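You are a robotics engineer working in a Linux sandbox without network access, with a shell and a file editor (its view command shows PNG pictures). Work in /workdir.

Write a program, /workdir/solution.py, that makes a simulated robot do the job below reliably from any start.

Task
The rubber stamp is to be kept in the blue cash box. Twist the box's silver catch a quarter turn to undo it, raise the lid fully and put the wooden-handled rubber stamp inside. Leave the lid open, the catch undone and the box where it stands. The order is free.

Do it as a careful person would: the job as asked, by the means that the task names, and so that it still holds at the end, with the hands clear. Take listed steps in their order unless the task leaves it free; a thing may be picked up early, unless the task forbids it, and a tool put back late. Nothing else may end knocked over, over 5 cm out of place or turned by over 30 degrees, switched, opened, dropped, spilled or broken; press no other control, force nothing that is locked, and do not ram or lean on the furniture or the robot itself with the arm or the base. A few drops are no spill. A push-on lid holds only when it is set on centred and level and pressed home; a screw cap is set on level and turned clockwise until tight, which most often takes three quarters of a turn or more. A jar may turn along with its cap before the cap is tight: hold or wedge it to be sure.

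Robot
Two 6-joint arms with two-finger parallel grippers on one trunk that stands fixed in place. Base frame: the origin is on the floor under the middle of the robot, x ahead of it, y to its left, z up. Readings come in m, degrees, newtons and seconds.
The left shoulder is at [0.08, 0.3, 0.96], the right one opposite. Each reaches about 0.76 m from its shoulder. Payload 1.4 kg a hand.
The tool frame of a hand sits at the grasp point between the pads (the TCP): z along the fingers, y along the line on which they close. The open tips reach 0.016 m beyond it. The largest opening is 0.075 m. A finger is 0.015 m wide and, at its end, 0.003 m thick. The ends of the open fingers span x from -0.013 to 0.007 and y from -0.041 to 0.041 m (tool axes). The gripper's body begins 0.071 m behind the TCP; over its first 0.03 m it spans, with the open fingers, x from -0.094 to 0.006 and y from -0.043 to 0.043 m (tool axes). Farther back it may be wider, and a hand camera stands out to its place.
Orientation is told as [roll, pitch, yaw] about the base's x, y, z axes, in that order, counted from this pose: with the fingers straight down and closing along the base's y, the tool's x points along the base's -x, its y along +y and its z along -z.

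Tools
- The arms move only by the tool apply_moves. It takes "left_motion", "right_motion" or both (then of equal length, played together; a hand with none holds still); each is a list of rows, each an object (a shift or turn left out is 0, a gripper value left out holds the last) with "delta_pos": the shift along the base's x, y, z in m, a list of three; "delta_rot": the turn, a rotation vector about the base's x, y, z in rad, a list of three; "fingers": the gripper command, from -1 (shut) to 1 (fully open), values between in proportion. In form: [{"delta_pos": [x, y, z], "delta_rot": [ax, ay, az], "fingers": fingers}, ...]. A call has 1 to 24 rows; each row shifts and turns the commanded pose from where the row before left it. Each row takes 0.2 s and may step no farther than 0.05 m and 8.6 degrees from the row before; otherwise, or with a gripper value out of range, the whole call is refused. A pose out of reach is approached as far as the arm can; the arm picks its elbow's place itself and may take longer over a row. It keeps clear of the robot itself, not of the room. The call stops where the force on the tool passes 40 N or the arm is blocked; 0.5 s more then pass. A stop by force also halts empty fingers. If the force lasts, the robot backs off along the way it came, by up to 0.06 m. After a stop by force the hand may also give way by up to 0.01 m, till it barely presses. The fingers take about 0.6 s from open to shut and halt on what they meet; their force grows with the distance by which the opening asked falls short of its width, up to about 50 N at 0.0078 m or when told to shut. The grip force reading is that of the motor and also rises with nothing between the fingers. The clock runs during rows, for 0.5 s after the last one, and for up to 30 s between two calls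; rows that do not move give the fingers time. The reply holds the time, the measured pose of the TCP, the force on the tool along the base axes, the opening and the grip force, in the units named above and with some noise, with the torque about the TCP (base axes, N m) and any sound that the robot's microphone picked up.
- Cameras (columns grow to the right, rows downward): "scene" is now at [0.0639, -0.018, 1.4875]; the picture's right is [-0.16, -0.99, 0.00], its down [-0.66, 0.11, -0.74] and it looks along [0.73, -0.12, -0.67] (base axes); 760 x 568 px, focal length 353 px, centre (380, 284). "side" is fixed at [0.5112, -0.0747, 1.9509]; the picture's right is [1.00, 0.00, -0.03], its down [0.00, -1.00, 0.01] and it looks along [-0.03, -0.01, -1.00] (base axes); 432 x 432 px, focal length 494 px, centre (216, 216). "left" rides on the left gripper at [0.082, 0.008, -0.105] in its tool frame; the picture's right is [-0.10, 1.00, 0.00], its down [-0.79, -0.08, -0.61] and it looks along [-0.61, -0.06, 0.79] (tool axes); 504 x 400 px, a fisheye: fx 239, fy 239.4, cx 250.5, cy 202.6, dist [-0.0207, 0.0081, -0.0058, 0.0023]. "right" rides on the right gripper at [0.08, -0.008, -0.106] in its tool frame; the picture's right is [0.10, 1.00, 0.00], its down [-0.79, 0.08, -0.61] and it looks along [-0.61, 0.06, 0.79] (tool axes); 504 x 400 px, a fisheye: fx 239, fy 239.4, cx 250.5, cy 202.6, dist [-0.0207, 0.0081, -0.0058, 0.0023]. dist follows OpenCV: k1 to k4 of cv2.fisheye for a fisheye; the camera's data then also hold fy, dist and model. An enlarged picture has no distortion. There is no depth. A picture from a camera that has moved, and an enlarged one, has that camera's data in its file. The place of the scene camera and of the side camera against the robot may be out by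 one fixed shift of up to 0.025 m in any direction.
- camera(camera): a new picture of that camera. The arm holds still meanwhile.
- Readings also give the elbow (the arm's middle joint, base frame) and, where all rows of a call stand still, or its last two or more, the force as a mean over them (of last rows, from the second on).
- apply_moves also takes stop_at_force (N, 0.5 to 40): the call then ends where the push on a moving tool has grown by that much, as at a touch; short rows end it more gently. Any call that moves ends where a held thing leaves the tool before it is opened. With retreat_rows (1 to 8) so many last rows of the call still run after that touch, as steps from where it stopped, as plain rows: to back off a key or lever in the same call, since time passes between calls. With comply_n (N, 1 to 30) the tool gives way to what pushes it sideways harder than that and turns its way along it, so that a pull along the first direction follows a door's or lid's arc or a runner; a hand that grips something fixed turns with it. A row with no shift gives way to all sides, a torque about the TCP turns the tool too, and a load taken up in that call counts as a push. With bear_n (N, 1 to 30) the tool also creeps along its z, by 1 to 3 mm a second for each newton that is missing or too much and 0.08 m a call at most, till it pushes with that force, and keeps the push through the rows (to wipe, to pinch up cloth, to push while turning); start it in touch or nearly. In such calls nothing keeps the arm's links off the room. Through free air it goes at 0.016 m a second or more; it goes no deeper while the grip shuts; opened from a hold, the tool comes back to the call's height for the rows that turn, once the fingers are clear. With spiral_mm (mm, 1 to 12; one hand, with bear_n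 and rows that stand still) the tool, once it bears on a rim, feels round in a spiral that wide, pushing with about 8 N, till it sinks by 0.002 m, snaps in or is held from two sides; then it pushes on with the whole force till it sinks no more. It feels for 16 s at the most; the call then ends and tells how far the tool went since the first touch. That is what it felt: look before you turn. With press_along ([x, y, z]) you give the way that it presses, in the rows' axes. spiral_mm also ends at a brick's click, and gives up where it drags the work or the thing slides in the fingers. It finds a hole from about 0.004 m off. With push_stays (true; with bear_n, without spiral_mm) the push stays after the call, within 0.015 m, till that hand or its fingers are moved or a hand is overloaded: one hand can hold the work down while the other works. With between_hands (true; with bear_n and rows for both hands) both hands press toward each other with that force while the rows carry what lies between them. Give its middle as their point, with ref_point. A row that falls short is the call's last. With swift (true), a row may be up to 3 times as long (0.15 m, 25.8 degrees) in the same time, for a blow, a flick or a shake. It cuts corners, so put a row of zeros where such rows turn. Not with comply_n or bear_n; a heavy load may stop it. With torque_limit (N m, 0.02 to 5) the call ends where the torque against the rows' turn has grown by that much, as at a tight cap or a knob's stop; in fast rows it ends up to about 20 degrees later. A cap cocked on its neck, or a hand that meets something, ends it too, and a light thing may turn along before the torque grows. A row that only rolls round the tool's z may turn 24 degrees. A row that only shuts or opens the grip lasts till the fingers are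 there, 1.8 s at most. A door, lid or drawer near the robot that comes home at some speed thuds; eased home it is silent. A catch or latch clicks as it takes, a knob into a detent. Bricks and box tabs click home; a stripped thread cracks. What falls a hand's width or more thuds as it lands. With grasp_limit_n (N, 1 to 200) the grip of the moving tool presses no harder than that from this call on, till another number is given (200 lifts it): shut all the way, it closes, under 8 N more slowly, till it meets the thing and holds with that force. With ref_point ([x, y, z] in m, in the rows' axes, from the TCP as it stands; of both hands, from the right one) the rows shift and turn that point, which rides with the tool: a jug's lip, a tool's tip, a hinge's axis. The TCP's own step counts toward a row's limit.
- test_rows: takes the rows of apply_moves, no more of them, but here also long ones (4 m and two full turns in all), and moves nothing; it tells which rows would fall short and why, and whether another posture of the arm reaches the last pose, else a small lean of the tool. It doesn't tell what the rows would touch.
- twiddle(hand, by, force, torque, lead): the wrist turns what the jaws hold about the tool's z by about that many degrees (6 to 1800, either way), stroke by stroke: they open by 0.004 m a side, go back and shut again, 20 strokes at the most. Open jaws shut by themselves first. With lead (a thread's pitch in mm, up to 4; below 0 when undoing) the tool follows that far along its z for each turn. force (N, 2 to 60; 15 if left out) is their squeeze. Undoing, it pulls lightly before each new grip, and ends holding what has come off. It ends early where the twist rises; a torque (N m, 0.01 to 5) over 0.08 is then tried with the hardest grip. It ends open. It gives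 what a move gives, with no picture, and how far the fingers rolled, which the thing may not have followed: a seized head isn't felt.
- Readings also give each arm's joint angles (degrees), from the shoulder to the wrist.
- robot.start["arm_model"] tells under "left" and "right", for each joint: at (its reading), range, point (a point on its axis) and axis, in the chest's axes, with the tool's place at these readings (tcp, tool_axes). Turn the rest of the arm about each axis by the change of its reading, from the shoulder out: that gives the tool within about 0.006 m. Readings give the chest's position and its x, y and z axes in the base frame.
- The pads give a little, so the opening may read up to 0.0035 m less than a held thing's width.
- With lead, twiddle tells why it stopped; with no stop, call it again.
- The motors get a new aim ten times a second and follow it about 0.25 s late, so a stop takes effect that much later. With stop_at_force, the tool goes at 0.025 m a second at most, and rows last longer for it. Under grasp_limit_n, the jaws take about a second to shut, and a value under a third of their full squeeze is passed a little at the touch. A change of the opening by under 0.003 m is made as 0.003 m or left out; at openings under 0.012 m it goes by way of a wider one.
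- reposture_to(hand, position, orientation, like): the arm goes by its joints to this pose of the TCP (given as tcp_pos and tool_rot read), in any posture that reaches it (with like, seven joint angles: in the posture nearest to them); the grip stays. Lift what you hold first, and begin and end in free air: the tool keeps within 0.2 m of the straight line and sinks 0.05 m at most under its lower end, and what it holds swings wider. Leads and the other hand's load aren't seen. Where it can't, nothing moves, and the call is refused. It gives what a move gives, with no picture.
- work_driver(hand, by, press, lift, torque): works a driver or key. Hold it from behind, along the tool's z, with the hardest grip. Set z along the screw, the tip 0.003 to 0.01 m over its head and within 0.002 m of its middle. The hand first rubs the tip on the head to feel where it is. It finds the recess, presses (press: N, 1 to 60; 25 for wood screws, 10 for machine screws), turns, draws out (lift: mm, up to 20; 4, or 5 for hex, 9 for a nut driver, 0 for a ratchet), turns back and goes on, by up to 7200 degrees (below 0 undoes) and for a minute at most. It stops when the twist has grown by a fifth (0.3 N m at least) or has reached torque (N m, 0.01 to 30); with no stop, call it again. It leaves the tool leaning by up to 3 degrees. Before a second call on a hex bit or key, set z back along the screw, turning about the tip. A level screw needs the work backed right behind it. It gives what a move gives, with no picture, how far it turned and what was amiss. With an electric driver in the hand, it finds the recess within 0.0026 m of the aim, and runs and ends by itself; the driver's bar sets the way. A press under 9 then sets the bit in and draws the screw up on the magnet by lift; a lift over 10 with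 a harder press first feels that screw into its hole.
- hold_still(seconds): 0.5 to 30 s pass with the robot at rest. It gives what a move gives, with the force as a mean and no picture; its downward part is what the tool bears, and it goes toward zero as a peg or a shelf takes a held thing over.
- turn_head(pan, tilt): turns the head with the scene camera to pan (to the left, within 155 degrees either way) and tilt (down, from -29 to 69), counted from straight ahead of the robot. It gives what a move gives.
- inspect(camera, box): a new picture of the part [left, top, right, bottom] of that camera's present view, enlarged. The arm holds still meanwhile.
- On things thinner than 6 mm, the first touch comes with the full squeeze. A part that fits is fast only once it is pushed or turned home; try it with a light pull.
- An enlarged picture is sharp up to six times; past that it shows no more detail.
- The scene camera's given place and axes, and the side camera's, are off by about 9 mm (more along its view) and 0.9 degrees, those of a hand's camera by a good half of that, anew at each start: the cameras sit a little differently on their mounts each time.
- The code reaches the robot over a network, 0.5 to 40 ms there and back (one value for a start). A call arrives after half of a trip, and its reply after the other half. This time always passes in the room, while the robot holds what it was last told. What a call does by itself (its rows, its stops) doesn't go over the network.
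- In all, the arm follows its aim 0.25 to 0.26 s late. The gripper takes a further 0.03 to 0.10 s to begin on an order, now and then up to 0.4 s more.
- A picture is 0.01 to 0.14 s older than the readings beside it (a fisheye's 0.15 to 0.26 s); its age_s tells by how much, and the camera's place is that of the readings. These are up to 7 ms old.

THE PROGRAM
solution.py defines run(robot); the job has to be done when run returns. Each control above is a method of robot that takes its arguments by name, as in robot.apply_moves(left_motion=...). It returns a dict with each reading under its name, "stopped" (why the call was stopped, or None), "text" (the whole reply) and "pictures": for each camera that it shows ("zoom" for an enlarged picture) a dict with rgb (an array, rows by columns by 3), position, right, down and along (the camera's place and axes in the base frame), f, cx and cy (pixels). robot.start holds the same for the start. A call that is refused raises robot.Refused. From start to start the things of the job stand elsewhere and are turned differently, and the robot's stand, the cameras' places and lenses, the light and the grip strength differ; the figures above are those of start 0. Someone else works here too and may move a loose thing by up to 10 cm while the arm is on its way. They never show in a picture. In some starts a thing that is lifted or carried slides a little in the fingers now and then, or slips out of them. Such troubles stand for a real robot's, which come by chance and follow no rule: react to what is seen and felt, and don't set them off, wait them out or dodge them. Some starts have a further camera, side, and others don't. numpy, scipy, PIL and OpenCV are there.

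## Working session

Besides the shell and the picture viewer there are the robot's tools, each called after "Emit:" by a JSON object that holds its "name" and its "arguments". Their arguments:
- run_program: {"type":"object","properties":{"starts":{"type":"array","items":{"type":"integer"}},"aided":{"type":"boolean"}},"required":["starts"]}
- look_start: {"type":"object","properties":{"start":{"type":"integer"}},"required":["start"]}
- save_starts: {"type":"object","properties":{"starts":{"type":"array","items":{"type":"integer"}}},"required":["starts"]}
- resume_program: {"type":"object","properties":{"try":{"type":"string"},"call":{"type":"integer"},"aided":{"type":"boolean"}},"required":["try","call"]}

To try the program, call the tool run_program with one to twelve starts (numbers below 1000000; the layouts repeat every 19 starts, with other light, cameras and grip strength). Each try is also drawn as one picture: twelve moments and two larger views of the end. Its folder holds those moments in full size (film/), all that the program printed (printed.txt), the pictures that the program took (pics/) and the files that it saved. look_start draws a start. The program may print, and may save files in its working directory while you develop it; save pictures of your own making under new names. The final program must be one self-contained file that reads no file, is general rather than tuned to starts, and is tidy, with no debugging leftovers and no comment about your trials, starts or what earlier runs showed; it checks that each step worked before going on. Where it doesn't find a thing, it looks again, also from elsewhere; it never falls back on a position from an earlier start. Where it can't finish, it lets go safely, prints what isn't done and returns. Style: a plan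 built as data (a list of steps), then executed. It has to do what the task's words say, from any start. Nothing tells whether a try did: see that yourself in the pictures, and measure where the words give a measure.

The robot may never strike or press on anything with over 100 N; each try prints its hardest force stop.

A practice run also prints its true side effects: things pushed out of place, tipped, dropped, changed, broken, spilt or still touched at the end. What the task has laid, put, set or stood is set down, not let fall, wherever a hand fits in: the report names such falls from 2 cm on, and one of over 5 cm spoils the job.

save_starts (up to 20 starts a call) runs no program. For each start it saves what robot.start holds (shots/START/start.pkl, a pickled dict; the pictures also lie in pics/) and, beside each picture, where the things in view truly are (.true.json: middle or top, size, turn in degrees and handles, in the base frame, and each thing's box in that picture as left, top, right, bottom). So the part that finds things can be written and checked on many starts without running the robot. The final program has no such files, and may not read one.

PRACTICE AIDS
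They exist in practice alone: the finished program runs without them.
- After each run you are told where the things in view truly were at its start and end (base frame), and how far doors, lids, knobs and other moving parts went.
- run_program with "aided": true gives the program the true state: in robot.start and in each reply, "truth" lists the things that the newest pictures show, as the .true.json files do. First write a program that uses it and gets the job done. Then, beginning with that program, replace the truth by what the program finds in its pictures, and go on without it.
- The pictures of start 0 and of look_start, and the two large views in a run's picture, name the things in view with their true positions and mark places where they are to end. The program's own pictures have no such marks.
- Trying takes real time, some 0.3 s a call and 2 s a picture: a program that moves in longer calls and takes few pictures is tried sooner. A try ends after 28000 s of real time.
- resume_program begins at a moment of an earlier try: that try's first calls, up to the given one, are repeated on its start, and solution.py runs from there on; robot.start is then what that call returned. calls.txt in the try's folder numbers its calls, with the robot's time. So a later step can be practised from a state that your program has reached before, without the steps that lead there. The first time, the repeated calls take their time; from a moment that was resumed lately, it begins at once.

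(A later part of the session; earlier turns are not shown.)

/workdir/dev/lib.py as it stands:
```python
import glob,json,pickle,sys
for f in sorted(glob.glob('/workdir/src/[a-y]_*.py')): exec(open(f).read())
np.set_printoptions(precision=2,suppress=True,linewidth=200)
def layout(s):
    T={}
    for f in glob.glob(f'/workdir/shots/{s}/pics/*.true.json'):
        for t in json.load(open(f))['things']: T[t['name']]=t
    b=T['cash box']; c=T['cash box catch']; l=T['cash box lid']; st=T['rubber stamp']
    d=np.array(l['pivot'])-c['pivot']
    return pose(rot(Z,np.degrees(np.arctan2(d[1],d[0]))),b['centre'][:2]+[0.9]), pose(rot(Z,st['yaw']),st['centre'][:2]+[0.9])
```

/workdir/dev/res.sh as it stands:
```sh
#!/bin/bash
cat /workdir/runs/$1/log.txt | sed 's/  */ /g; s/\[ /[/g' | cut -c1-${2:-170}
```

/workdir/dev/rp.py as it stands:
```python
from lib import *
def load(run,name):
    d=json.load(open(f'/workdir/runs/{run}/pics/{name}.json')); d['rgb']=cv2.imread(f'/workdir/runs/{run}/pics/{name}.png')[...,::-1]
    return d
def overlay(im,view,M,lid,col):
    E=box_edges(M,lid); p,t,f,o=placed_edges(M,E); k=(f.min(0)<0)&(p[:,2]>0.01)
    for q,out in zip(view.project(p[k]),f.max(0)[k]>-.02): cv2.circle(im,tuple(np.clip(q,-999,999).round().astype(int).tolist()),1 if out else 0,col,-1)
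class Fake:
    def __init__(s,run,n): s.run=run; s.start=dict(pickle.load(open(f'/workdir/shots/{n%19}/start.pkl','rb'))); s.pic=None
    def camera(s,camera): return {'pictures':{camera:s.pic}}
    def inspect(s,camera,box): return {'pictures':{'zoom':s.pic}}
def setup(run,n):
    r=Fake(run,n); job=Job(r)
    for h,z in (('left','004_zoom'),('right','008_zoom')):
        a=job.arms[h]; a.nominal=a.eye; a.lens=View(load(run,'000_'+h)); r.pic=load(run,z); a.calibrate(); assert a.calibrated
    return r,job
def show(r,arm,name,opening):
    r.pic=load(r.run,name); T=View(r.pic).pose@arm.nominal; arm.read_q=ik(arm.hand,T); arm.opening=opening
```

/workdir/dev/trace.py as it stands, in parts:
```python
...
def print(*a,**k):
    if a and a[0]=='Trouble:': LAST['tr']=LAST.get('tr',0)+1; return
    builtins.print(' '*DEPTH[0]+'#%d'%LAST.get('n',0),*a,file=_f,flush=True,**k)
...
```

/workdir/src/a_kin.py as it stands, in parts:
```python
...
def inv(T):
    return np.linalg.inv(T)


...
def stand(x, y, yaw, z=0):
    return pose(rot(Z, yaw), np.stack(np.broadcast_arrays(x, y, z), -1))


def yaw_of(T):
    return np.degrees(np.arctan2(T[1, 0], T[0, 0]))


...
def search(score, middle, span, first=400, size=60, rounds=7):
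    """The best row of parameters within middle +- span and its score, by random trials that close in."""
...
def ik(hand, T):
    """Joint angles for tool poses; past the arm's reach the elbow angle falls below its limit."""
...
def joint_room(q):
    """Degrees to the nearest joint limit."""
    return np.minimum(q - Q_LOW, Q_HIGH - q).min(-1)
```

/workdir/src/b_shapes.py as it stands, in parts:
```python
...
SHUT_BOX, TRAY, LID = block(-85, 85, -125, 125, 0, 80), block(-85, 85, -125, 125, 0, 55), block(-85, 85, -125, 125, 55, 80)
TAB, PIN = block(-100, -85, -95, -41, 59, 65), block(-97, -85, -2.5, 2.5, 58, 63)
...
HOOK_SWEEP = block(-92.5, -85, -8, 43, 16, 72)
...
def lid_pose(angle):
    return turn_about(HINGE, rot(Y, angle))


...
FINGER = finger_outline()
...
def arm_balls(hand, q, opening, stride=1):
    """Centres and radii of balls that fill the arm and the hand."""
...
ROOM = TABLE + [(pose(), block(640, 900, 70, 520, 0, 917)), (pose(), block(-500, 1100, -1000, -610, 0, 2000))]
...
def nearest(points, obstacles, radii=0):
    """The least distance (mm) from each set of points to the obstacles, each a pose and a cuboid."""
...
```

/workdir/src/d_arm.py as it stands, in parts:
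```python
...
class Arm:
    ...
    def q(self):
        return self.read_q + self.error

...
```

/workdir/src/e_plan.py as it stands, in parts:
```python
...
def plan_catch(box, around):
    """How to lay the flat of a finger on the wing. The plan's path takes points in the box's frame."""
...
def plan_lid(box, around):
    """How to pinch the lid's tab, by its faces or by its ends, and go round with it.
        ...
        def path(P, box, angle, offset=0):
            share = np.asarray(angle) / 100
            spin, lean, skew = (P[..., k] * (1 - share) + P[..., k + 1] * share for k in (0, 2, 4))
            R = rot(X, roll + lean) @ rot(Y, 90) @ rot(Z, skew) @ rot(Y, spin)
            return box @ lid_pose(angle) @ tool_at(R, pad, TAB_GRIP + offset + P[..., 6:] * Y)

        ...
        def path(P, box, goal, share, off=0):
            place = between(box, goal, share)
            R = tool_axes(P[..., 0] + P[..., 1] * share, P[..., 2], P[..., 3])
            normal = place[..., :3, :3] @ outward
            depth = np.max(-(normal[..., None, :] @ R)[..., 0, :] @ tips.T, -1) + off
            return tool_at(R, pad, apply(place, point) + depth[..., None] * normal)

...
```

```bash
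cd /workdir; python3 - <<'E'
import cv2,numpy as np,glob
fs=sorted(glob.glob('runs/024_start42/film/*.png'))
ims=[cv2.imread(f) for f in fs]; print(ims[0].shape)
sel=[0,3,5,6,7,8]
ims=[cv2.resize(ims[i],None,fx=0.8,fy=0.8) for i in sel]
cv2.imwrite('view/a.png',np.vstack([np.hstack(ims[:3]),np.hstack(ims[3:])]))
E
python3 - <<'E'
import json,glob
for s in range(19):
    T={}
    for f in glob.glob(f'/workdir/shots/{s}/pics/*.true.json'):
        for t in json.load(open(f))['things']: T[t['name']]=t
    print(s,[(k[:14],[round(x*1000) for x in t['centre'][:2]]) for k,t in T.items() if 'centre' in t and t['centre'][0]<0.9 and 0.89<t['centre'][2]<1.0 and 'cash box ' not in k])
E
```

```text
(400, 640, 3)
0 [('rubber stamp', [680, -287]), ('cash box', [578, -13]), ('stock card', [570, 340]), ('ink pad', [760, 250]), ('coin', [780, -160]), ('microfibre clo', [701, -579])]
1 [('rubber stamp', [699, -207]), ('cash box', [691, 129]), ('stock card', [570, 440]), ('microfibre clo', [701, -479]), ('ink pad', [760, 350]), ('coin', [780, -60])]
2 [('rubber stamp', [803, -102]), ('cash box', [591, 61]), ('stock card', [570, 340]), ('ink pad', [760, 250]), ('coin', [780, -160]), ('microfibre clo', [701, -579])]
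3 [('rubber stamp', [829, -230]), ('cash box', [628, -97]), ('stock card', [570, 240]), ('coin', [780, -260]), ('ink pad', [760, 150])]
4 [('rubber stamp', [591, -117]), ('cash box', [706, 102]), ('stock card', [570, 440]), ('microfibre clo', [701, -479]), ('ink pad', [760, 350]), ('coin', [780, -100])]
5 [('rubber stamp', [734, -177]), ('cash box', [545, -32]), ('stock card', [570, 340]), ('ink pad', [760, 250]), ('coin', [780, -160]), ('microfibre clo', [701, -579])]
6 [('rubber stamp', [584, -161]), ('cash box', [591, 90]), ('stock card', [570, 340]), ('ink pad', [760, 250]), ('coin', [780, -160]), ('microfibre clo', [701, -579])]
7 [('rubber stamp', [676, -270]), ('cash box', [612, -30]), ('stock card', [570, 340]), ('ink pad', [760, 250]), ('coin', [780, -160]), ('microfibre clo', [701, -579])]
8 [('rubber stamp', [782, -91]), ('cash box', [568, -49]), ('stock card', [570, 340]), ('ink pad', [760, 250]), ('coin', [780, -160]), ('microfibre clo', [701, -579])]
9 [('rubber stamp', [708, -310]), ('cash box', [586, -67]), ('stock card', [570, 340]), ('ink pad', [760, 250]), ('coin', [780, -160]), ('microfibre clo', [701, -579])]
10 [('rubber stamp', [704, -159]), ('cash box', [673, 39]), ('stock card', [620, 390]), ('ink pad', [810, 300]), ('microfibre clo', [751, -529]), ('coin', [830, -190])]
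11 [('rubber stamp', [765, -32]), ('cash box', [548, 100]), ('stock card', [570, 390]), ('ink pad', [760, 300]), ('microfibre clo', [701, -529]), ('coin', [780, -110])]
12 [('rubber stamp', [624, -150]), ('cash box', [591, 91]), ('stock card', [520, 490]), ('microfibre clo', [651, -429]), ('ink pad', [710, 400])]
13 [('rubber stamp', [709, -156]), ('cash box', [671, 21]), ('stock card', [570, 390]), ('ink pad', [760, 300]), ('microfibre clo', [701, -529]), ('coin', [780, -110])]
14 [('rubber stamp', [660, -282]), ('cash box', [559, 87]), ('stock card', [570, 340]), ('ink pad', [760, 250]), ('coin', [780, -160]), ('microfibre clo', [701, -579])]
15 [('rubber stamp', [656, -198]), ('cash box', [680, -39]), ('stock card', [570, 340]), ('ink pad', [760, 250]), ('coin', [780, -160]), ('microfibre clo', [701, -579])]
16 [('rubber stamp', [708, -176]), ('cash box', [700, 135]), ('stock card', [570, 440]), ('microfibre clo', [701, -479]), ('ink pad', [760, 350]), ('coin', [780, -100])]
17 [('rubber stamp', [728, -186]), ('cash box', [584, 88]), ('stock card', [570, 390]), ('ink pad', [760, 300]), ('microfibre clo', [701, -529]), ('coin', [780, -110])]
18 [('rubber stamp', [634, -344]), ('cash box', [588, -135]), ('stock card', [570, 290]), ('ink pad', [760, 200])]
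```

View /workdir/view/a.png

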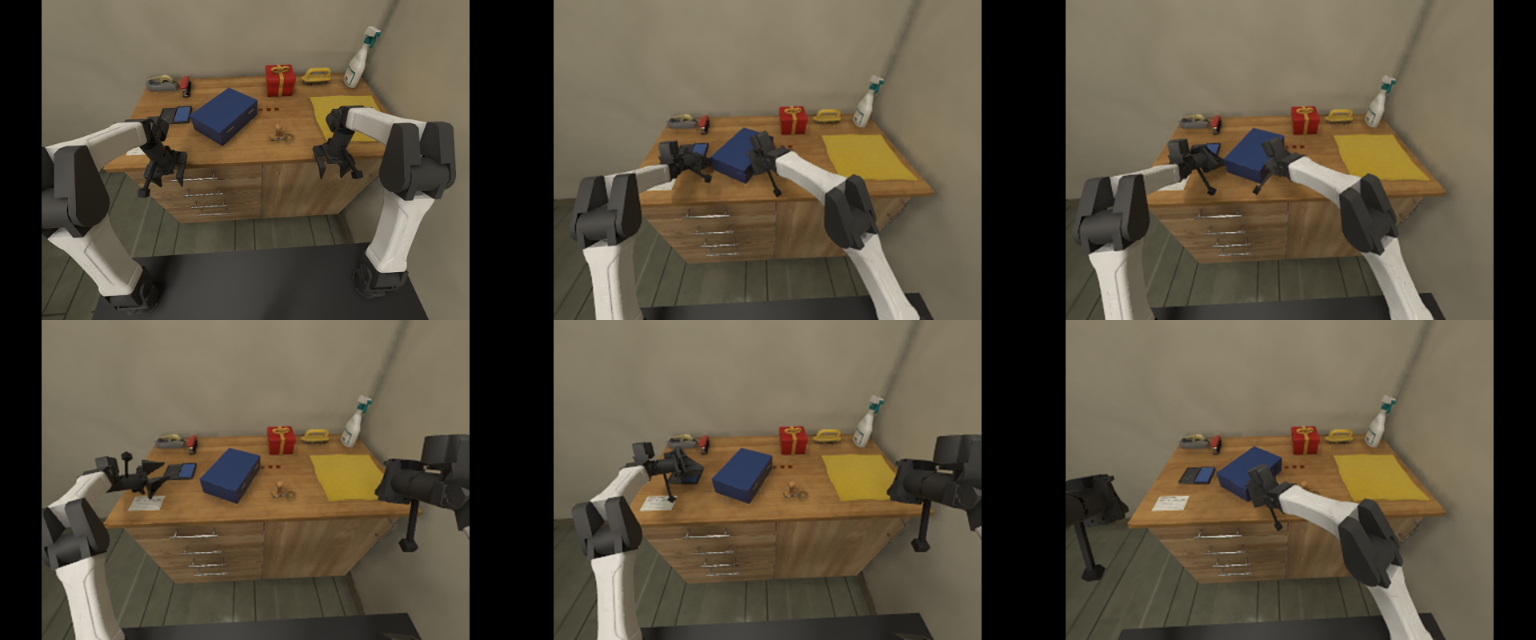

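```bash
cd /workdir; python3 - <<'E'
import cv2,numpy as np,glob
ims=[cv2.imread(f'runs/024_start42/pics/{n}.png') for n in ('097_left','101_left','108_left','125_left')]
cv2.imwrite('view/a.png',np.vstack([np.hstack(ims[:2]),np.hstack(ims[2:])]))
E
cd dev; cat > t1.py <<'E'
from rp import *
r,job=setup('024_start42',42) if 0 else (None,None)
for n in ('097_left','101_left','108_left','125_left'):
    d=load('024_start42',n); print(n,np.array(d['position'])*1e3,d['along'])
d=load('024_start42','000_left'); print(d.keys())
B=stand(0.7066,0.0555,-118.3,0.9)
p=plan_catch(B,ROOM); print(p.score,p.hand,p.opening,p.pad); q=ik(p.hand,p.tools); print(q)
for k in range(4):
    c,rad=arm_balls(p.hand,q[k],p.opening); low=c[:,2]-rad; i=np.argmin(low); print(c[i]*1e3,rad[i],low[i], nearest(c,ROOM,rad))
E
python3 t1.py; grep -n "see_box . True" /workdir/runs/024_start42/log.txt | sed 's/  */ /g' | sed -n 8,14p
```

```text
097_left [ 589.9  405.1 1130.3] [0.4146, -0.3576, -0.8368]
101_left [ 637.5  204.3 1038.3] [0.957, 0.1095, -0.2685]
108_left [ 629.   178.3 1007.9] [0.9638, 0.11, -0.243]
125_left [550.6 341.7 965.7] [0.8347, -0.5134, 0.1994]
dict_keys(['position', 'right', 'down', 'along', 'f', 'cx', 'cy', 'fy', 'dist', 'model', 'age_s', 'rgb'])
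2.8282063534657107 left 0.075 [-0.    0.04  0.01]
[[ -1.15  72.03  26.37   8.07 -29.79 -86.28]
 [ -2.45  67.51  40.41  -1.65 -28.54 -86.7 ]
 [ -2.82  72.09  31.81   2.32 -28.18 -86.81]
 [ -2.98  74.59  28.72   2.88 -28.03 -86.86]]
[757.59 279.47 954.76] 0.0 0.9547550792623891 37.75507211685181
[750.48 266.26 932.76] 0.0 0.932755079262389 15.755057334899902
[758.26 262.07 930.72] 0.0 0.9307152343707804 13.715267181396484
[761.49 260.34 922.26] 0.0 0.9222550792623888 5.25510311126709
26: #62 see_box r True 0.98 tip [ 74.9 -167.9 166.1] moved [ 0.6 2.7 -3.0]
34: #81 see_box l True 0.87 tip [-208.8 -158.9 120.5] moved [1.7 3.3 4.5]
36: #85 see_box l True 0.90 tip [-138.0 9.2 125.8] moved [ 0.4 0.7 11.6]
44: #106 see_box l True 0.89 tip [-141.8 -110.9 89.3] moved [ -2.9 -4.3 -13.2]
47: #111 see_box l True 0.94 tip [ -12.5 -127.9 175.9] moved [ 1.2 -2.3 -2.5]
48: #114 see_box l True 0.85 tip [-121.5 -95.5 45.0] moved [1.4 1.1 0.3]
49: #118 see_box r True 0.97 tip [164.6 -46.6 115.6] moved [-0.2 -1.0 -0.2]
```

View /workdir/view/a.png

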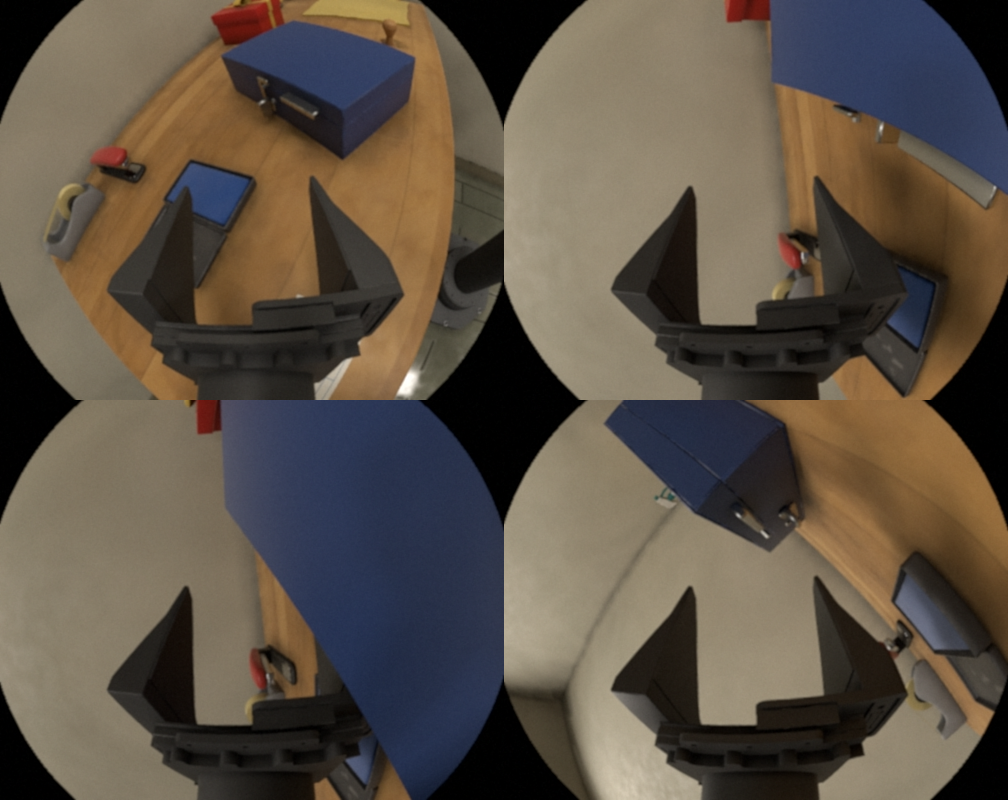

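```bash
cd /workdir/dev; cat > t2.py <<'E'
from lib import *
from multiprocessing import Pool
def f(L):
    B,S=layout(L); out='%2d yaw %4.0f'%(L,yaw_of(B))
    for turn in (0,-15,15):
        P=B@stand(0,0,turn)
        c=plan_catch(P,ROOM); l=plan_lid(P,ROOM)
        q=ik(c.hand,c.tools); near=ROOM+[(P,part) for part in (SHUT_BOX,TAB,PIN,HOOK_SWEEP)]
        cen,rad=arm_balls(c.hand,q,c.opening)
        body=nearest(cen[:,-17:],near,rad[-17:]).min(); fl=nearest(cen,ROOM,rad).min()
        ql=ik(l.hand,l.tools); R0=(inv(P)@l.tools[1])[:3,:3]; R1=(inv(P@lid_pose(102))@l.tools[-1])[:3,:3]
        spin=np.degrees(np.linalg.norm(Rotation.from_matrix(R0.T@R1).as_rotvec()))
        out+=' | %3d c %5.1f %s%s rm %3.0f bd %3.0f fl %3.0f  l %5.1f %s%s rm %3.0f sp %3.0f'%(turn,c.score,c.hand[0],'O' if c.opening else 'S',joint_room(q).min(),body,fl,l.score,l.hand[0],'E' if l.opening>.05 else 'F',joint_room(ql)[:-1].min(),spin)
    return out
with Pool(2) as p:
    for r in p.map(f,range(19)): print(r)
E
OMP_NUM_THREADS=1 timeout 550 python3 t2.py; ./res.sh 024_start38 140 | grep -v "see_box . True" | sed -n 8,50p
```

```text
 0 yaw   40 |   0 c  12.5 rS rm  42 bd  21 fl  10  l   4.0 lF rm  24 sp  55 | -15 c  12.5 rS rm  31 bd  43 fl  10  l   4.1 rE rm  40 sp 143 |  15 c  12.5 rS rm  35 bd  12 fl   9  l   3.1 rE rm  26 sp 132
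 1 yaw -117 |   0 c   5.9 lO rm  12 bd   7 fl   7  l   8.0 lF rm  30 sp   1 | -15 c  -2.2 lO rm  -3 bd  -2 fl  -2  l   8.1 lF rm  33 sp   0 |  15 c   7.1 lO rm  31 bd  22 fl  11  l   7.8 lF rm  32 sp  11
 2 yaw  174 |   0 c -10.2 lS rm -23 bd   5 fl  57  l -22.4 lF rm -23 sp   9 | -15 c  -6.0 rO rm -10 bd  -4 fl  -1  l -13.6 rF rm -24 sp  42 |  15 c  -9.6 lS rm -21 bd   1 fl  48  l  -7.0 lF rm -11 sp  27
 3 yaw  -46 |   0 c  12.5 lS rm  31 bd  13 fl  10  l   7.7 rF rm  25 sp   1 | -15 c  12.4 lS rm  47 bd  15 fl   9  l   7.9 rF rm  30 sp  19 |  15 c  12.5 lS rm  46 bd  12 fl   9  l   5.2 rF rm  18 sp  30
 4 yaw -130 |   0 c  -2.3 lO rm  -5 bd  -2 fl  -1  l   8.0 lF rm  30 sp   5 | -15 c  -8.2 lO rm -18 bd   5 fl  56  l  -4.3 lF rm  -7 sp  15 |  15 c   5.4 lO rm  13 bd   6 fl   7  l   8.0 lF rm  29 sp   4
 5 yaw   -8 |   0 c  12.5 lS rm  30 bd  41 fl  15  l   5.4 rF rm  12 sp  14 | -15 c  12.5 lS rm  42 bd  41 fl  10  l   7.1 rF rm  15 sp  23 |  15 c  12.5 rS rm  30 bd  38 fl  24  l   4.7 rE rm  31 sp 117
 6 yaw    8 |   0 c  12.5 lS rm  32 bd  41 fl  10  l   3.1 rE rm  28 sp 132 | -15 c  12.5 lS rm  35 bd  42 fl   9  l   4.3 lE rm  41 sp 119 |  15 c  12.5 lS rm  35 bd  37 fl  10  l   3.1 lE rm  18 sp 131
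 7 yaw   21 |   0 c  12.5 lS rm  37 bd  24 fl  10  l   3.0 rE rm  31 sp 125 | -15 c  12.5 lS rm  40 bd  34 fl  10  l   4.0 rE rm  39 sp 128 |  15 c  12.5 rS rm  44 bd  12 fl  10  l   3.1 rE rm  28 sp 132
 8 yaw  -89 |   0 c  12.2 lS rm  23 bd  25 fl  17  l   8.0 rF rm  29 sp   5 | -15 c  10.7 lO rm  16 bd  44 fl  23  l   7.6 lF rm  25 sp  20 |  15 c  12.4 lS rm  30 bd  17 fl  11  l   7.8 rF rm  39 sp  11
 9 yaw -161 |   0 c  -5.1 lO rm  -9 bd  -4 fl  -5  l   6.3 lF rm  13 sp   4 | -15 c  -9.5 lO rm -20 bd   4 fl  72  l -11.7 lF rm -21 sp   4 |  15 c   0.3 lO rm   3 bd   2 fl   2  l   8.0 lF rm  31 sp   4
10 yaw -107 |   0 c   7.8 lO rm  30 bd   9 fl   8  l   7.9 lF rm  29 sp   3 | -15 c   5.7 lO rm  14 bd   6 fl   6  l   8.0 lF rm  30 sp   1 |  15 c   9.8 lO rm  24 bd  39 fl   7  l   7.8 lF rm  27 sp   0
11 yaw -174 |   0 c  -6.4 lO rm  -7 bd  -6 fl  -5  l  -3.1 lF rm  -5 sp  11 | -15 c -11.0 rO rm -19 bd  -3 fl  -3  l -50.0 rF rm -25 sp  25 |  15 c  -1.0 lO rm  -1 bd  -0 fl  -0  l   6.1 lF rm  11 sp   8
12 yaw -167 |   0 c  -7.7 lO rm -15 bd  -4 fl  -8  l  -3.6 lF rm  -6 sp   7 | -15 c -10.6 lS rm -22 bd  15 fl  42  l -22.6 lF rm -22 sp  10 |  15 c  -1.6 lO rm  25 bd   4 fl  -2  l   7.3 lF rm  16 sp   3
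13 yaw  -97 |   0 c   9.2 lO rm  28 bd  35 fl   6  l   7.7 lF rm  23 sp   5 | -15 c   7.8 lO rm  31 bd   8 fl   8  l   7.9 lF rm  31 sp  16 |  15 c  11.3 lO rm  27 bd  51 fl  11  l   8.0 rF rm  32 sp   4
14 yaw  165 |   0 c  -5.9 rO rm -10 bd  -4 fl  -0  l -13.9 rF rm -24 sp  42 | -15 c   8.1 rO rm  14 bd   7 fl   7  l -10.5 rF rm -18 sp  19 |  15 c -10.0 lS rm -21 bd  19 fl  34  l -12.0 lF rm -21 sp  13
15 yaw  -93 |   0 c   9.3 lO rm  30 bd  35 fl   6  l   8.1 rF rm  31 sp   5 | -15 c   7.7 lO rm  29 bd   8 fl   9  l   8.0 lF rm  28 sp   4 |  15 c  11.4 lO rm  31 bd  44 fl   9  l   8.1 rF rm  30 sp   4
16 yaw -103 |   0 c   7.8 lO rm  32 bd   8 fl   8  l   7.9 lF rm  31 sp  16 | -15 c   3.4 lO rm  10 bd   4 fl   4  l   8.1 lF rm  30 sp   5 |  15 c   9.3 lO rm  22 bd  39 fl   6  l   7.9 lF rm  27 sp   1
17 yaw   -6 |   0 c  12.5 lS rm  33 bd  42 fl   9  l   4.4 lE rm  43 sp 120 | -15 c  12.5 lS rm  35 bd  39 fl   9  l   5.6 rF rm  20 sp  29 |  15 c  12.5 lS rm  30 bd  43 fl  10  l   3.1 lE rm  26 sp 132
18 yaw  175 |   0 c  -9.6 lO rm -21 bd  -1 fl  61  l -18.7 lF rm -22 sp  10 | -15 c  -3.3 rO rm  -5 bd   3 fl  -2  l -19.7 rF rm -24 sp  46 |  15 c  -8.7 lO rm -19 bd   7 fl  71  l -11.4 lF rm -20 sp  39
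 #26 nearest_place -0 [0.0 0.0] 
#26 clear_the_way T[c0 l-0 box [0.578, -0.013] 40 st [0.68, -0.287, 0.939] t0] 18s
 #31 see_catch 0.0 T[c0 l-0 box [0.578, -0.013] 40 st [0.68, -0.287, 0.939] t0] 
 #42 press [-110.0 -2.0 42.0] off [-0.2 1.5 -0.4] c-0 l-0 [0.578, -0.013]
 #43 press [-110.0 -2.0 42.0] off [-0.4 0.6 -2.1] c-0 l-0 [0.578, -0.013]
 #44 press [-110.0 1.0 42.0] off [0.7 0.8 -1.7] c0 l-0 [0.578, -0.013]
 #45 press [-110.0 5.0 42.0] off [1.2 2.8 -1.4] c22 l-0 [0.578, -0.013]
 #46 press [-110.0 9.0 42.0] off [0.4 9.9 -8.8] c84 l-0 [0.578, -0.013]
 #47 press [-110.0 12.5 31.5] off [0.4 1.6 0.6] c84 l-0 [0.578, -0.013]
 #52 see_catch 85.0 T[c84 l-0 box [0.578, -0.013] 40 st [0.68, -0.287, 0.939] t0] 
#52 undo_catch T[c84 l-0 box [0.578, -0.013] 40 st [0.68, -0.287, 0.939] t0] 43s
 #71 grip 10.9
 #72 press [-80.2 -59.4 123.3] off [-4.3 0.6 -15.7] c84 l14 [0.578, -0.013]
 #73 press [-38.0 -59.4 185.4] off [-12.3 1.6 -15.6] c84 l36 [0.578, -0.012]
 #74 TEXT heard: thud
 #74 STOPPED stopped in row 15 (left hand): the held thing left the tool; the comma
 #74 follow_lid ! stopped in row 15 (left hand): the held thing left the tool; the commanded pose is now the measured one
 #79 spot_box True [622.0 17.7] 37.6 lid 0 
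 #79 nearest_place -27 [44.2 31.7] 10s
 #98 both [32.1 112.8 31.3] [-73.9 -143.0 34.0] [0.612, 0.03] 39.0
 #99 both [34.2 111.7 30.4] [-66.3 -140.3 39.9] [0.613, 0.03] 28.0
 #100 both [40.2 111.2 31.3] [-61.0 -140.7 41.1] [0.613, 0.032] 15.0
 #101 both [46.3 115.8 31.4] [-60.5 -146.8 37.6] [0.613, 0.032] 15.0
 #102 both [44.7 143.1 28.1] [-67.5 -171.2 28.8] [0.613, 0.032] 15.0
 #105 spot_box True [621.1 14.5] 13.5 lid 0 
 #105 swivel T[c84 l-0 box [0.613, 0.032] 15 st [0.68, -0.287, 0.939] t0] 52s
 #122 grip 55.1
 #123 press [-75.0 -68.0 134.8] off [-6.6 -2.5 -18.6] c84 l16 [0.615, 0.033]
 #124 press [-18.6 -68.0 201.5] off [-2.4 -2.9 -1.3] c84 l50 [0.615, 0.033]
 #125 press [50.1 -68.0 231.8] off [-0.1 -3.0 2.3] c84 l75 [0.615, 0.033]
 #127 press [125.2 -68.0 231.5] off [1.7 -1.7 7.6] c84 l98 [0.615, 0.033]
 #127 follow_lid T[c84 l98 box [0.615, 0.033] 16 st [0.68, -0.287, 0.939] t0] 17s
 #131 spot_box True [623.6 14.7] 14.1 lid 105 
#131 raise_lid T[c84 l105 box [0.615, 0.033] 16 st [0.68, -0.287, 0.939] t0] 106s
 #148 both [-55.9 114.7 32.9] [-33.8 -146.7 29.7] [0.615, 0.033] 16.0
 #149 both [-81.2 113.5 30.6] [-38.7 -143.2 30.3] [0.601, 0.017] 27.0
 #150 both [-84.0 115.2 34.9] [-43.3 -141.7 31.8] [0.581, 0.005] 39.0
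 #151 both [-81.5 118.4 32.2] [-44.8 -147.2 32.7] [0.581, 0.005] 39.0
 #152 both [-81.6 146.2 33.6] [-43.1 -173.4 34.4] [0.581, 0.005] 39.0
 #155 spot_box True [588.8 -12.8] 37.6 lid 105 
#155 swivel T[c84 l105 box [0.581, 0.005] 39 st [0.68, -0.287, 0.939] t0] 40s
 #163 see_stamp 0.62 [663.8 -312.1 963.1] err [-2.8 0.8 -1.1 3.9 2.2 -2.8] 
 #163 pick_stamp ! the stamp is not where it was seen
```

```bash
cd /workdir; ls runs/024_start38/film; sed -n 70,82p runs/024_start38/calls.txt; cat runs/024_start38/printed.txt; ls runs; grep -h "not where" runs/*/log.txt | cut -c1-150; python3 - <<'E'
import re,glob
for f in sorted(glob.glob('/workdir/runs/*/log.txt')):
    seq=[]
    for l in open(f):
        m=re.search(r'(#\d+) (\w+) .*box \[([-\d.]+), ([-\d.]+)\] (-?\d+) st \[([-\d.]+), ([-\d.]+)',l)
        if m:
            v=tuple(round(float(x)*1000) for x in (m[3],m[4],m[6],m[7]))
            if not seq or max(abs(a-b) for a,b in zip(v,seq[-1][1]))>15: seq.append((m[1]+m[2][:6],v))
    if seq: print(f.split('/')[3],seq)
E
```

```text
00_0s.png
01_13s.png
02_43s.png
03_60s.png
04_81s.png
05_97s.png
06_138s.png
07_167s.png
08_195s.png
09_231s.png
10_271s.png
11_314s.png
70 89.3 s apply_moves
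71 91.2 s apply_moves
72 96.5 s apply_moves
73 100.8 s apply_moves
74 104.4 s apply_moves
75 105.3 s apply_moves
76 109.4 s apply_moves
77 113.1 s apply_moves
78 113.8 s reposture_to
79 113.8 s inspect
80 128.2 s apply_moves
81 130.6 s apply_moves
82 131.6 s hold_still
002_start6
003_start6
004_start6
005_start0
006_start6
007_start6
008_start13
008_start2
008_start6
009_start13
009_start2
009_start6
010_start6
011_start6
012_start6
013_start1
013_start5
014_start5
015_start22
015_start25
016_start25
017_start20
017_start21
017_start22
017_start26
018_start20
018_start33
019_start26
019_start33
020_start38
020_start40
020_start42
020_start43
020_start46
020_start47
021_start38
022_start42
023_start42
024_start38
024_start40
024_start42
024_start46
 #114 pick_stamp ! the stamp is not where it was seen
#114 put_stamp_inside ! the stamp is not where it was seen
#114 Trouble: the stamp is not where it was seen
 #149 see_stamp ! the stamp is not where it was seen
#149 put_stamp_inside ! the stamp is not where it was seen
#149 Trouble: the stamp is not where it was seen
 #728 swivel ! the box is not where it was seen
#728 undo_catch ! the box is not where it was seen
#728 Trouble: the box is not where it was seen
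 #744 swivel ! the box is not where it was seen
#744 undo_catch ! the box is not where it was seen
#744 Trouble: the box is not where it was seen
 #760 swivel ! the box is not where it was seen
#760 undo_catch ! the box is not where it was seen
#760 Trouble: the box is not where it was seen
 #776 swivel ! the box is not where it was seen
#776 undo_catch ! the box is not where it was seen
#776 Trouble: the box is not where it was seen
 #792 swivel ! the box is not where it was seen
#792 undo_catch ! the box is not where it was seen
#792 Trouble: the box is not where it was seen
 #808 swivel ! the box is not where it was seen
#808 undo_catch ! the box is not where it was seen
#808 Trouble: the box is not where it was seen
#103 swivel ! the box is not where it was seen
 #163 pick_stamp ! the stamp is not where it was seen
016_start25 [('#16clear_', (591, 90, 584, -161)), ('#135pick_s', (597, 88, 550, -171)), ('#184put_st', (597, 88, 560, 57))]
017_start20 [('#68END', (691, 129, 699, -207))]
017_start21 [('#37pick_s', (591, 61, 768, -120)), ('#50relay_', (591, 61, 730, -303)), ('#79swivel', (585, 35, 730, -303)), ('#631swivel', (564, 40, 730, -303))]
017_start22 [('#37pick_s', (628, -97, 798, -248)), ('#50relay_', (628, -97, 702, -362)), ('#267pick_s', (630, -102, 671, -365)), ('#281put_st', (630, -102, 635, -100))]
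017_start26 [('#20clear_', (612, -30, 676, -270))]
018_start20 [('#23clear_', (691, 129, 699, -207)), ('#116pick_s', (692, 124, 663, -213)), ('#127relay_', (692, 124, 610, -63)), ('#149pick_s', (692, 124, 579, -52)), ('#162put_st', (692, 124, 680, 133))]
019_start26 [('#21clear_', (612, -30, 676, -270)), ('#91pick_s', (614, -29, 644, -274)), ('#104put_st', (614, -29, 609, -28))]
019_start33 [('#22clear_', (559, 87, 660, -282)), ('#147pick_s', (554, 83, 631, -282)), ('#159put_st', (554, 83, 531, 63))]
020_start38 [('#22clear_', (578, -13, 680, -287))]
020_start40 [('#40pick_s', (591, 61, 772, -112)), ('#52relay_', (591, 61, 713, -298))]
020_start42 [('#21clear_', (706, 102, 591, -117)), ('#294pick_s', (714, 117, 561, -124)), ('#304relay_', (714, 117, 530, 6)), ('#323pick_s', (714, 117, 501, 15)), ('#337put_st', (714, 117, 658, 131))]
020_start43 [('#40pick_s', (545, -32, 699, -183)), ('#52relay_', (545, -32, 691, -276)), ('#124pick_s', (538, -26, 657, -275)), ('#137put_st', (538, -26, 536, -22))]
020_start46 [('#59swivel', (565, -65, 782, -91)), ('#120pick_s', (563, -63, 759, -105)), ('#159see_ca', (563, -63, 714, -144))]
020_start47 [('#22clear_', (586, -67, 708, -310)), ('#183pick_s', (582, -74, 682, -309)), ('#195relay_', (582, -74, 526, 121)), ('#213pick_s', (582, -74, 496, 133)), ('#227put_st', (582, -74, 557, -53))]
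024_start38 [('#26clear_', (578, -13, 680, -287)), ('#105swivel', (613, 32, 680, -287)), ('#155swivel', (581, 5, 680, -287)), ('#189pick_s', (581, 5, 649, -289)), ('#204put_st', (581, 5, 581, 5))]
024_start40 [('#46pick_s', (591, 61, 769, -120)), ('#61relay_', (591, 61, 559, -363)), ('#188pick_s', (604, 56, 527, -359)), ('#205put_st', (604, 56, 590, -1))]
024_start42 [('#25clear_', (706, 102, 591, -117)), ('#82see_ca', (695, 84, 591, -117)), ('#132swivel', (709, 109, 591, -117)), ('#175pick_s', (703, 104, 554, -129)), ('#188relay_', (703, 104, 527, -45)), ('#220pick_s', (703, 104, 503, -25)), ('#237put_st', (703, 104, 644, 112))]
024_start46 [('#52swivel', (570, -3, 782, -91)), ('#95pick_s', (570, -10, 756, -107)), ('#109relay_', (570, -10, 702, -251)), ('#164swivel', (577, -52, 702, -251)), ('#242pick_s', (572, -48, 669, -252)), ('#259put_st', (572, -48, 556, -50))]
```

```bash
cd /workdir; cat > solution.py <<'E'
def run(robot):
    print(robot.start['text'][:600])
E
```

```text
(no output)
```

Emit:
{"name": "resume_program", "arguments": {"try": "024_start38", "call": 75}}

```text
start 38: the program ran to its end; ended at 105 s after 0 calls; force stops 0; side effects: cash box was pushed out of place; picture: runs/025_start38/film.png
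truly, at the start (base frame, m): cash box catch middle [0.503, -0.074, 0.937], turned to 0.0 degrees (shut 0.0, open 90.0); cash box lid middle [0.577, -0.018, 0.976], turned to -0.0 degrees (shut 0.0, open 105.0); rubber stamp middle [0.68, -0.287, 0.939], turned -57.0 degrees; cash box middle [0.578, -0.013, 0.927], turned 40.0 degrees; stock card middle [0.57, 0.34, 0.9], turned -90.0 degrees; top side drawer unit drawer middle [0.712, 0.15, 0.773], slid to 0.0 (shut 0.0, open 0.475); ink pad middle [0.76, 0.25, 0.908], turned 0.0 degrees; coin middle [0.78, -0.24, 0.901], turned 60.0 degrees; coin middle [0.78, -0.2, 0.901], turned 30.0 degrees; coin middle [0.78, -0.16, 0.901], turned 0.0 degrees; microfibre cloth middle [0.701, -0.579, 0.903], its own corners [[0.531, -0.745, 0.903], [0.855, -0.747, 0.904], [0.863, -0.424, 0.903], [0.54, -0.422, 0.905]], 100% lying open; side cupboard door middle [0.515, -0.452, 0.485], turned to 0.0 degrees (shut 0.0, open 108.0); second side drawer unit drawer middle [0.712, 0.15, 0.619], slid to 0.0 (shut 0.0, open 0.475)
truly, at the end (base frame, m): cash box catch middle [0.532, -0.024, 0.928], turned to 83.9 degrees (shut 0.0, open 90.0); cash box lid middle [0.61, 0.025, 0.976], turned to -0.0 degrees (shut 0.0, open 105.0); rubber stamp middle [0.68, -0.287, 0.939], turned -57.0 degrees; cash box middle [0.612, 0.03, 0.927], turned 39.0 degrees; coin middle [0.78, -0.16, 0.901], turned 0.0 degrees; coin middle [0.78, -0.2, 0.901], turned 30.0 degrees; coin middle [0.78, -0.24, 0.901], turned 60.0 degrees; ink pad middle [0.76, 0.25, 0.908], turned 0.0 degrees; top side drawer unit drawer middle [0.712, 0.15, 0.773], slid to 0.0 (shut 0.0, open 0.475); box lid middle [0.95, -0.27, 0.997], turned -90.0 degrees; gift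 box middle [0.95, -0.27, 0.948], turned -90.0 degrees; stock card middle [0.57, 0.34, 0.9], turned -90.0 degrees
truly, parts that move: cash box catch turns from 0 (shut) to 90 (open) degrees: 0 at the start, 0 to 83.9 on the way, 83.9 at the end; cash box lid turns from 0 (shut) to 105 (open) degrees: -0 at the start, -0 to 36.3 on the way, -0 at the end; top side drawer unit drawer slides from 0 (shut) to 475 (open) mm: 0 at the start, 0 to 0 on the way, 0 at the end; side cupboard door turns from 0 (shut) to 108 (open) degrees: 0 at the start, 0 to 0 on the way, 0 at the end; second side drawer unit drawer slides from 0 (shut) to 475 (open) mm: 0 at the start, 0 to 0 on the way, 0 at the end
clock: 105.3
left_tcp_pos: [0.6325, -0.0371, 1.1091]
left_tool_rot: [58.7, -58.1, -90.8]
left_force: [-0.8, 0.8, -0.6]
left_mean force: [0.36, -0.14, 0.21]
left_ft_torque: [0.02, 0.0, 0.03]
left_opening: 0.0269
left_grip_force: 0.0
left_joint angles: [33.5, 43.1, 0.0, 47.0, 15.9, 95.1, -26.5]
left_elbow: [0.227, 0.1899, 1.153]
right_tcp_pos: [0.3772, -0.3617, 1.1383]
right_tool_rot: [2.2, -56.8, -15.9]
right_force: [0.6, -0.8, 0.1]
right_mean force: [-0.11, 0.27, 0.28]
right_ft_torque: [0.0, 0.0, -0.01]
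right_opening: 0.0
right_grip_force: 38.9
right_joint angles: [-10.1, -23.1, 0.0, 102.5, 43
```

```bash
cd /workdir/dev; cat > t3.py <<'E'
from lib import *
from multiprocessing import Pool
def f(L):
    B,S=layout(L)
    if L in (2,14,18): B=B@stand(0,0,50)
    if L in (9,11,12): B=B@stand(0,0,30)
    l=plan_lid(B,ROOM); A=np.arange(0,103,6.); q=ik(l.hand,l.path(B,A)); cen,rad=arm_balls(l.hand,q,l.opening-0.021); n=2*len(FINGER)
    out='%2d %.1f %s%s'%(L,l.score,l.hand[0],'E' if l.opening>.05 else 'F')
    for name,k in (('fing',np.s_[:n]),('body',np.s_[n:-17]),('hand',np.s_[-17:-10]),('arm',np.s_[-10:])):
        d=[nearest(cen[:,k],[(B,TRAY),(B@lid_pose(np.maximum(A-lag,0)),LID)],rad[k]) for lag in (0,10)]
        out+=' | %s %4.0f@%3.0f %4.0f@%3.0f'%(name,d[0].min(),A[d[0].argmin()],d[1].min(),A[d[1].argmin()])
    return out
with Pool(2) as p:
    for r in p.map(f,range(19)): print(r)
E
OMP_NUM_THREADS=1 timeout 550 python3 t3.py; grep -h -A5 -E "grip [0-9.]+$" ../runs/0{16,18,19,20}*/log.txt | grep -E "press|grip [0-9]" | grep -v "grip [23][0-9]\." | sed 's/  */ /g' | cut -c1-100 | head -50
```

```text
 0 4.0 lF | fing   -0@ 36   -1@102 | body    0@102   -1@102 | hand    1@ 42  -28@ 48 | arm   39@102   22@102
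 1 8.0 lF | fing    1@  0   -0@ 54 | body   26@102   27@  0 | hand   50@102   50@102 | arm   99@  0   99@  0
 2 8.0 lF | fing    1@  0   -0@102 | body   23@102   23@  0 | hand   46@102   47@  0 | arm   97@  0   97@  0
 3 7.7 rF | fing    1@102   -0@  6 | body   23@  0   23@  0 | hand   47@  0   47@  0 | arm   95@  0   95@  0
 4 8.0 lF | fing    1@102   -0@ 24 | body   25@102   26@  0 | hand   49@  0   49@  0 | arm   98@  0   98@  0
 5 5.4 rF | fing    1@ 96   -0@ 96 | body   24@ 96   18@ 96 | hand   45@ 96   43@102 | arm   96@  0   96@  0
 6 3.1 rE | fing   -0@ 96   -5@ 96 | body   57@102   29@102 | hand   58@102   45@102 | arm  143@  0  115@ 96
 7 3.0 rE | fing   -0@ 60   -4@102 | body   62@102   34@102 | hand   65@102   53@102 | arm  143@  0  117@102
 8 8.0 rF | fing    1@102   -0@ 48 | body   28@102   29@  0 | hand   52@102   52@  0 | arm  100@  0  100@  0
 9 8.1 lF | fing    1@102   -0@  6 | body   27@  0   27@  0 | hand   51@  0   51@  0 | arm   99@  0   99@  0
10 7.9 lF | fing    1@  0   -0@  6 | body   28@102   29@  0 | hand   53@102   53@  6 | arm  100@  0  100@  0
11 7.5 lF | fing    1@  0   -0@ 36 | body   22@  0   22@  0 | hand   46@  0   46@  0 | arm   97@  0   97@  0
12 8.0 lF | fing    1@102   -0@  6 | body   23@102   24@  0 | hand   48@102   48@  0 | arm   97@  0   97@  0
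13 7.7 lF | fing    1@  0   -0@ 72 | body   25@102   27@  0 | hand   49@102   50@102 | arm   98@  0   98@  0
14 7.6 lF | fing    1@  0   -0@  6 | body    9@  0    9@  0 | hand   30@102   30@  0 | arm   87@  0   87@  0
15 8.1 rF | fing    1@  0   -0@ 24 | body   25@102   26@  0 | hand   49@102   50@  6 | arm   98@  0   98@  0
16 7.9 lF | fing    1@102   -0@ 84 | body   10@ 12   10@102 | hand   32@  0   32@  0 | arm   85@  0   85@  0
17 4.4 lE | fing   -0@ 60   -5@102 | body   64@102   36@102 | hand   65@102   54@102 | arm  145@102  116@102
18 8.0 lF | fing    1@  0   -0@ 96 | body   25@102   26@  0 | hand   48@102   49@102 | arm   97@  0   97@  0
 #93 grip 7.1
 #94 press [-75.0 -77.0 134.8] off [ 2.6 -0.9 2.0] c90 l26 [0.691, 0.129]
 #95 press [-18.6 -77.0 201.5] off [ 5.3 -1.1 -2.4] c90 l53 [0.692, 0.125]
 #96 press [ 50.1 -77.0 231.8] off [ 4.1 -0.4 -4.5] c90 l77 [0.693, 0.124]
 #97 press [125.2 -77.0 231.5] off [ 2.2 0.4 -5.3] c90 l101 [0.692, 0.124]
 #116 check_grip 0.72 knob [-0.9 0.9 16.7] up 1.00 op 29.9 
 #119 check_grip 0.74 knob [-1.6 1.2 16.0] up 1.00 op 29.9 
 #149 check_grip 0.78 knob [-3.5 -0.0 8.0] up 1.00 op 30.1 
 #154 check_grip 0.70 knob [-5.9 -1.3 15.8] up 1.00 op 30.1 
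 #65 grip 55.1
 #66 press [-75.0 -68.0 134.8] off [ -5.0 0.6 -13.6] c90 l20 [0.613, -0.03]
 #67 press [-18.6 -68.0 201.5] off [-1.5 1.3 0.7] c90 l52 [0.614, -0.029]
 #68 press [ 50.1 -68.0 231.8] off [-0.7 1.1 0.7] c90 l77 [0.614, -0.029]
 #70 press [125.2 -68.0 231.5] off [-0.5 1.2 1.3] c90 l101 [0.614, -0.029]
 #91 check_grip 0.85 knob [-6.1 -0.1 3.2] up 1.00 op 30.0 
 #96 check_grip 0.98 knob [-9.6 0.6 7.1] up 1.00 op 30.0 
 #87 grip 7.4
 #88 press [-75.0 -73.6 134.8] off [2.6 0.3 2.9] c90 l25 [0.563, 0.09]
 #89 press [-18.6 -73.6 201.5] off [ 5.0 -0.3 0.8] c90 l53 [0.562, 0.09]
 #90 press [ 50.1 -73.6 231.8] off [ 5.8 0.5 -0.4] c90 l77 [0.561, 0.09]
 #91 press [125.2 -73.6 231.5] off [ 4.0 0.1 -0.7] c90 l101 [0.558, 0.093]
 #147 check_grip 0.69 knob [-8.6 1.9 6.0] up 1.00 op 29.0 
 #152 check_grip 0.87 knob [-9.4 1.3 6.8] up 0.99 op 29.0 
 #40 check_grip 0.67 knob [-1.1 -4.1 2.3] up 0.98 op 33.3 
 #44 check_grip 0.85 knob [-4.1 -1.4 7.1] up 0.98 op 33.1 
 #114 grip 12.0
 #132 grip 12.2
 #153 grip 12.0
 #172 grip 12.2
 #188 grip 12.2
 #177 grip 7.8
 #178 press [-75.0 -75.1 134.8] off [ 3.5 -0.7 6.3] c90 l26 [0.71, 0.098]
 #179 press [-18.6 -75.1 201.5] off [ 8.9 -0.6 2.0] c90 l52 [0.71, 0.093]
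 #180 press [ 50.1 -75.1 231.8] off [7.4 0.2 1.5] c90 l76 [0.71, 0.092]
 #181 press [125.2 -75.1 231.5] off [6.8 0.9 1.7] c90 l100 [0.709, 0.093]
 #294 check_grip 0.66 knob [-2.8 0.6 2.0] up 1.00 op 30.4 
 #297 check_grip 0.76 knob [-3.6 -0.2 1.8] up 1.00 op 30.2 
 #323 check_grip 0.52 knob [-9.4 -0.5 6.7] up 1.00 op 30.4 
 #329 check_grip 0.56 knob [-11.2 -0.2 11.6] up 0.99 op 30.2 
 #40 check_grip 0.70 knob [-10.7 0.5 2.9] up 1.00 op 30.2 
 #44 check_grip 0.67 knob [-8.7 -0.2 0.1] up 0.99 op 30.2 
 #93 grip 9.0
 #95 press [-75.0 -81.3 134.8] off [ 3.0 -2.4 0.3] c90 l24 [0.546, -0.032]
 #97 press [-18.6 -81.3 201.5] off [ 1.9 -1.0 -1.8] c90 l51 [0.546, -0.032]
 #98 press [ 50.1 -81.3 231.8] off [-1.7 0.8 -1.7] c90 l75 [0.545, -0.032]
 #100 press [125.2 -81.3 231.5] off [-7.1 -0.2 -4.1] c90 l102 [0.538, -0.026]
 #124 check_grip 0.59 knob [-2.2 0.2 6.9] up 0.99 op 30.2 
 #129 check_grip 0.75 knob [-4.0 -0.5 7.8] up 0.99 op 30.2 
 #120 check_grip 0.70 knob [10.5 0.0 21.9] up 0.98 op 26.0 
 #220 grip 7.3
```

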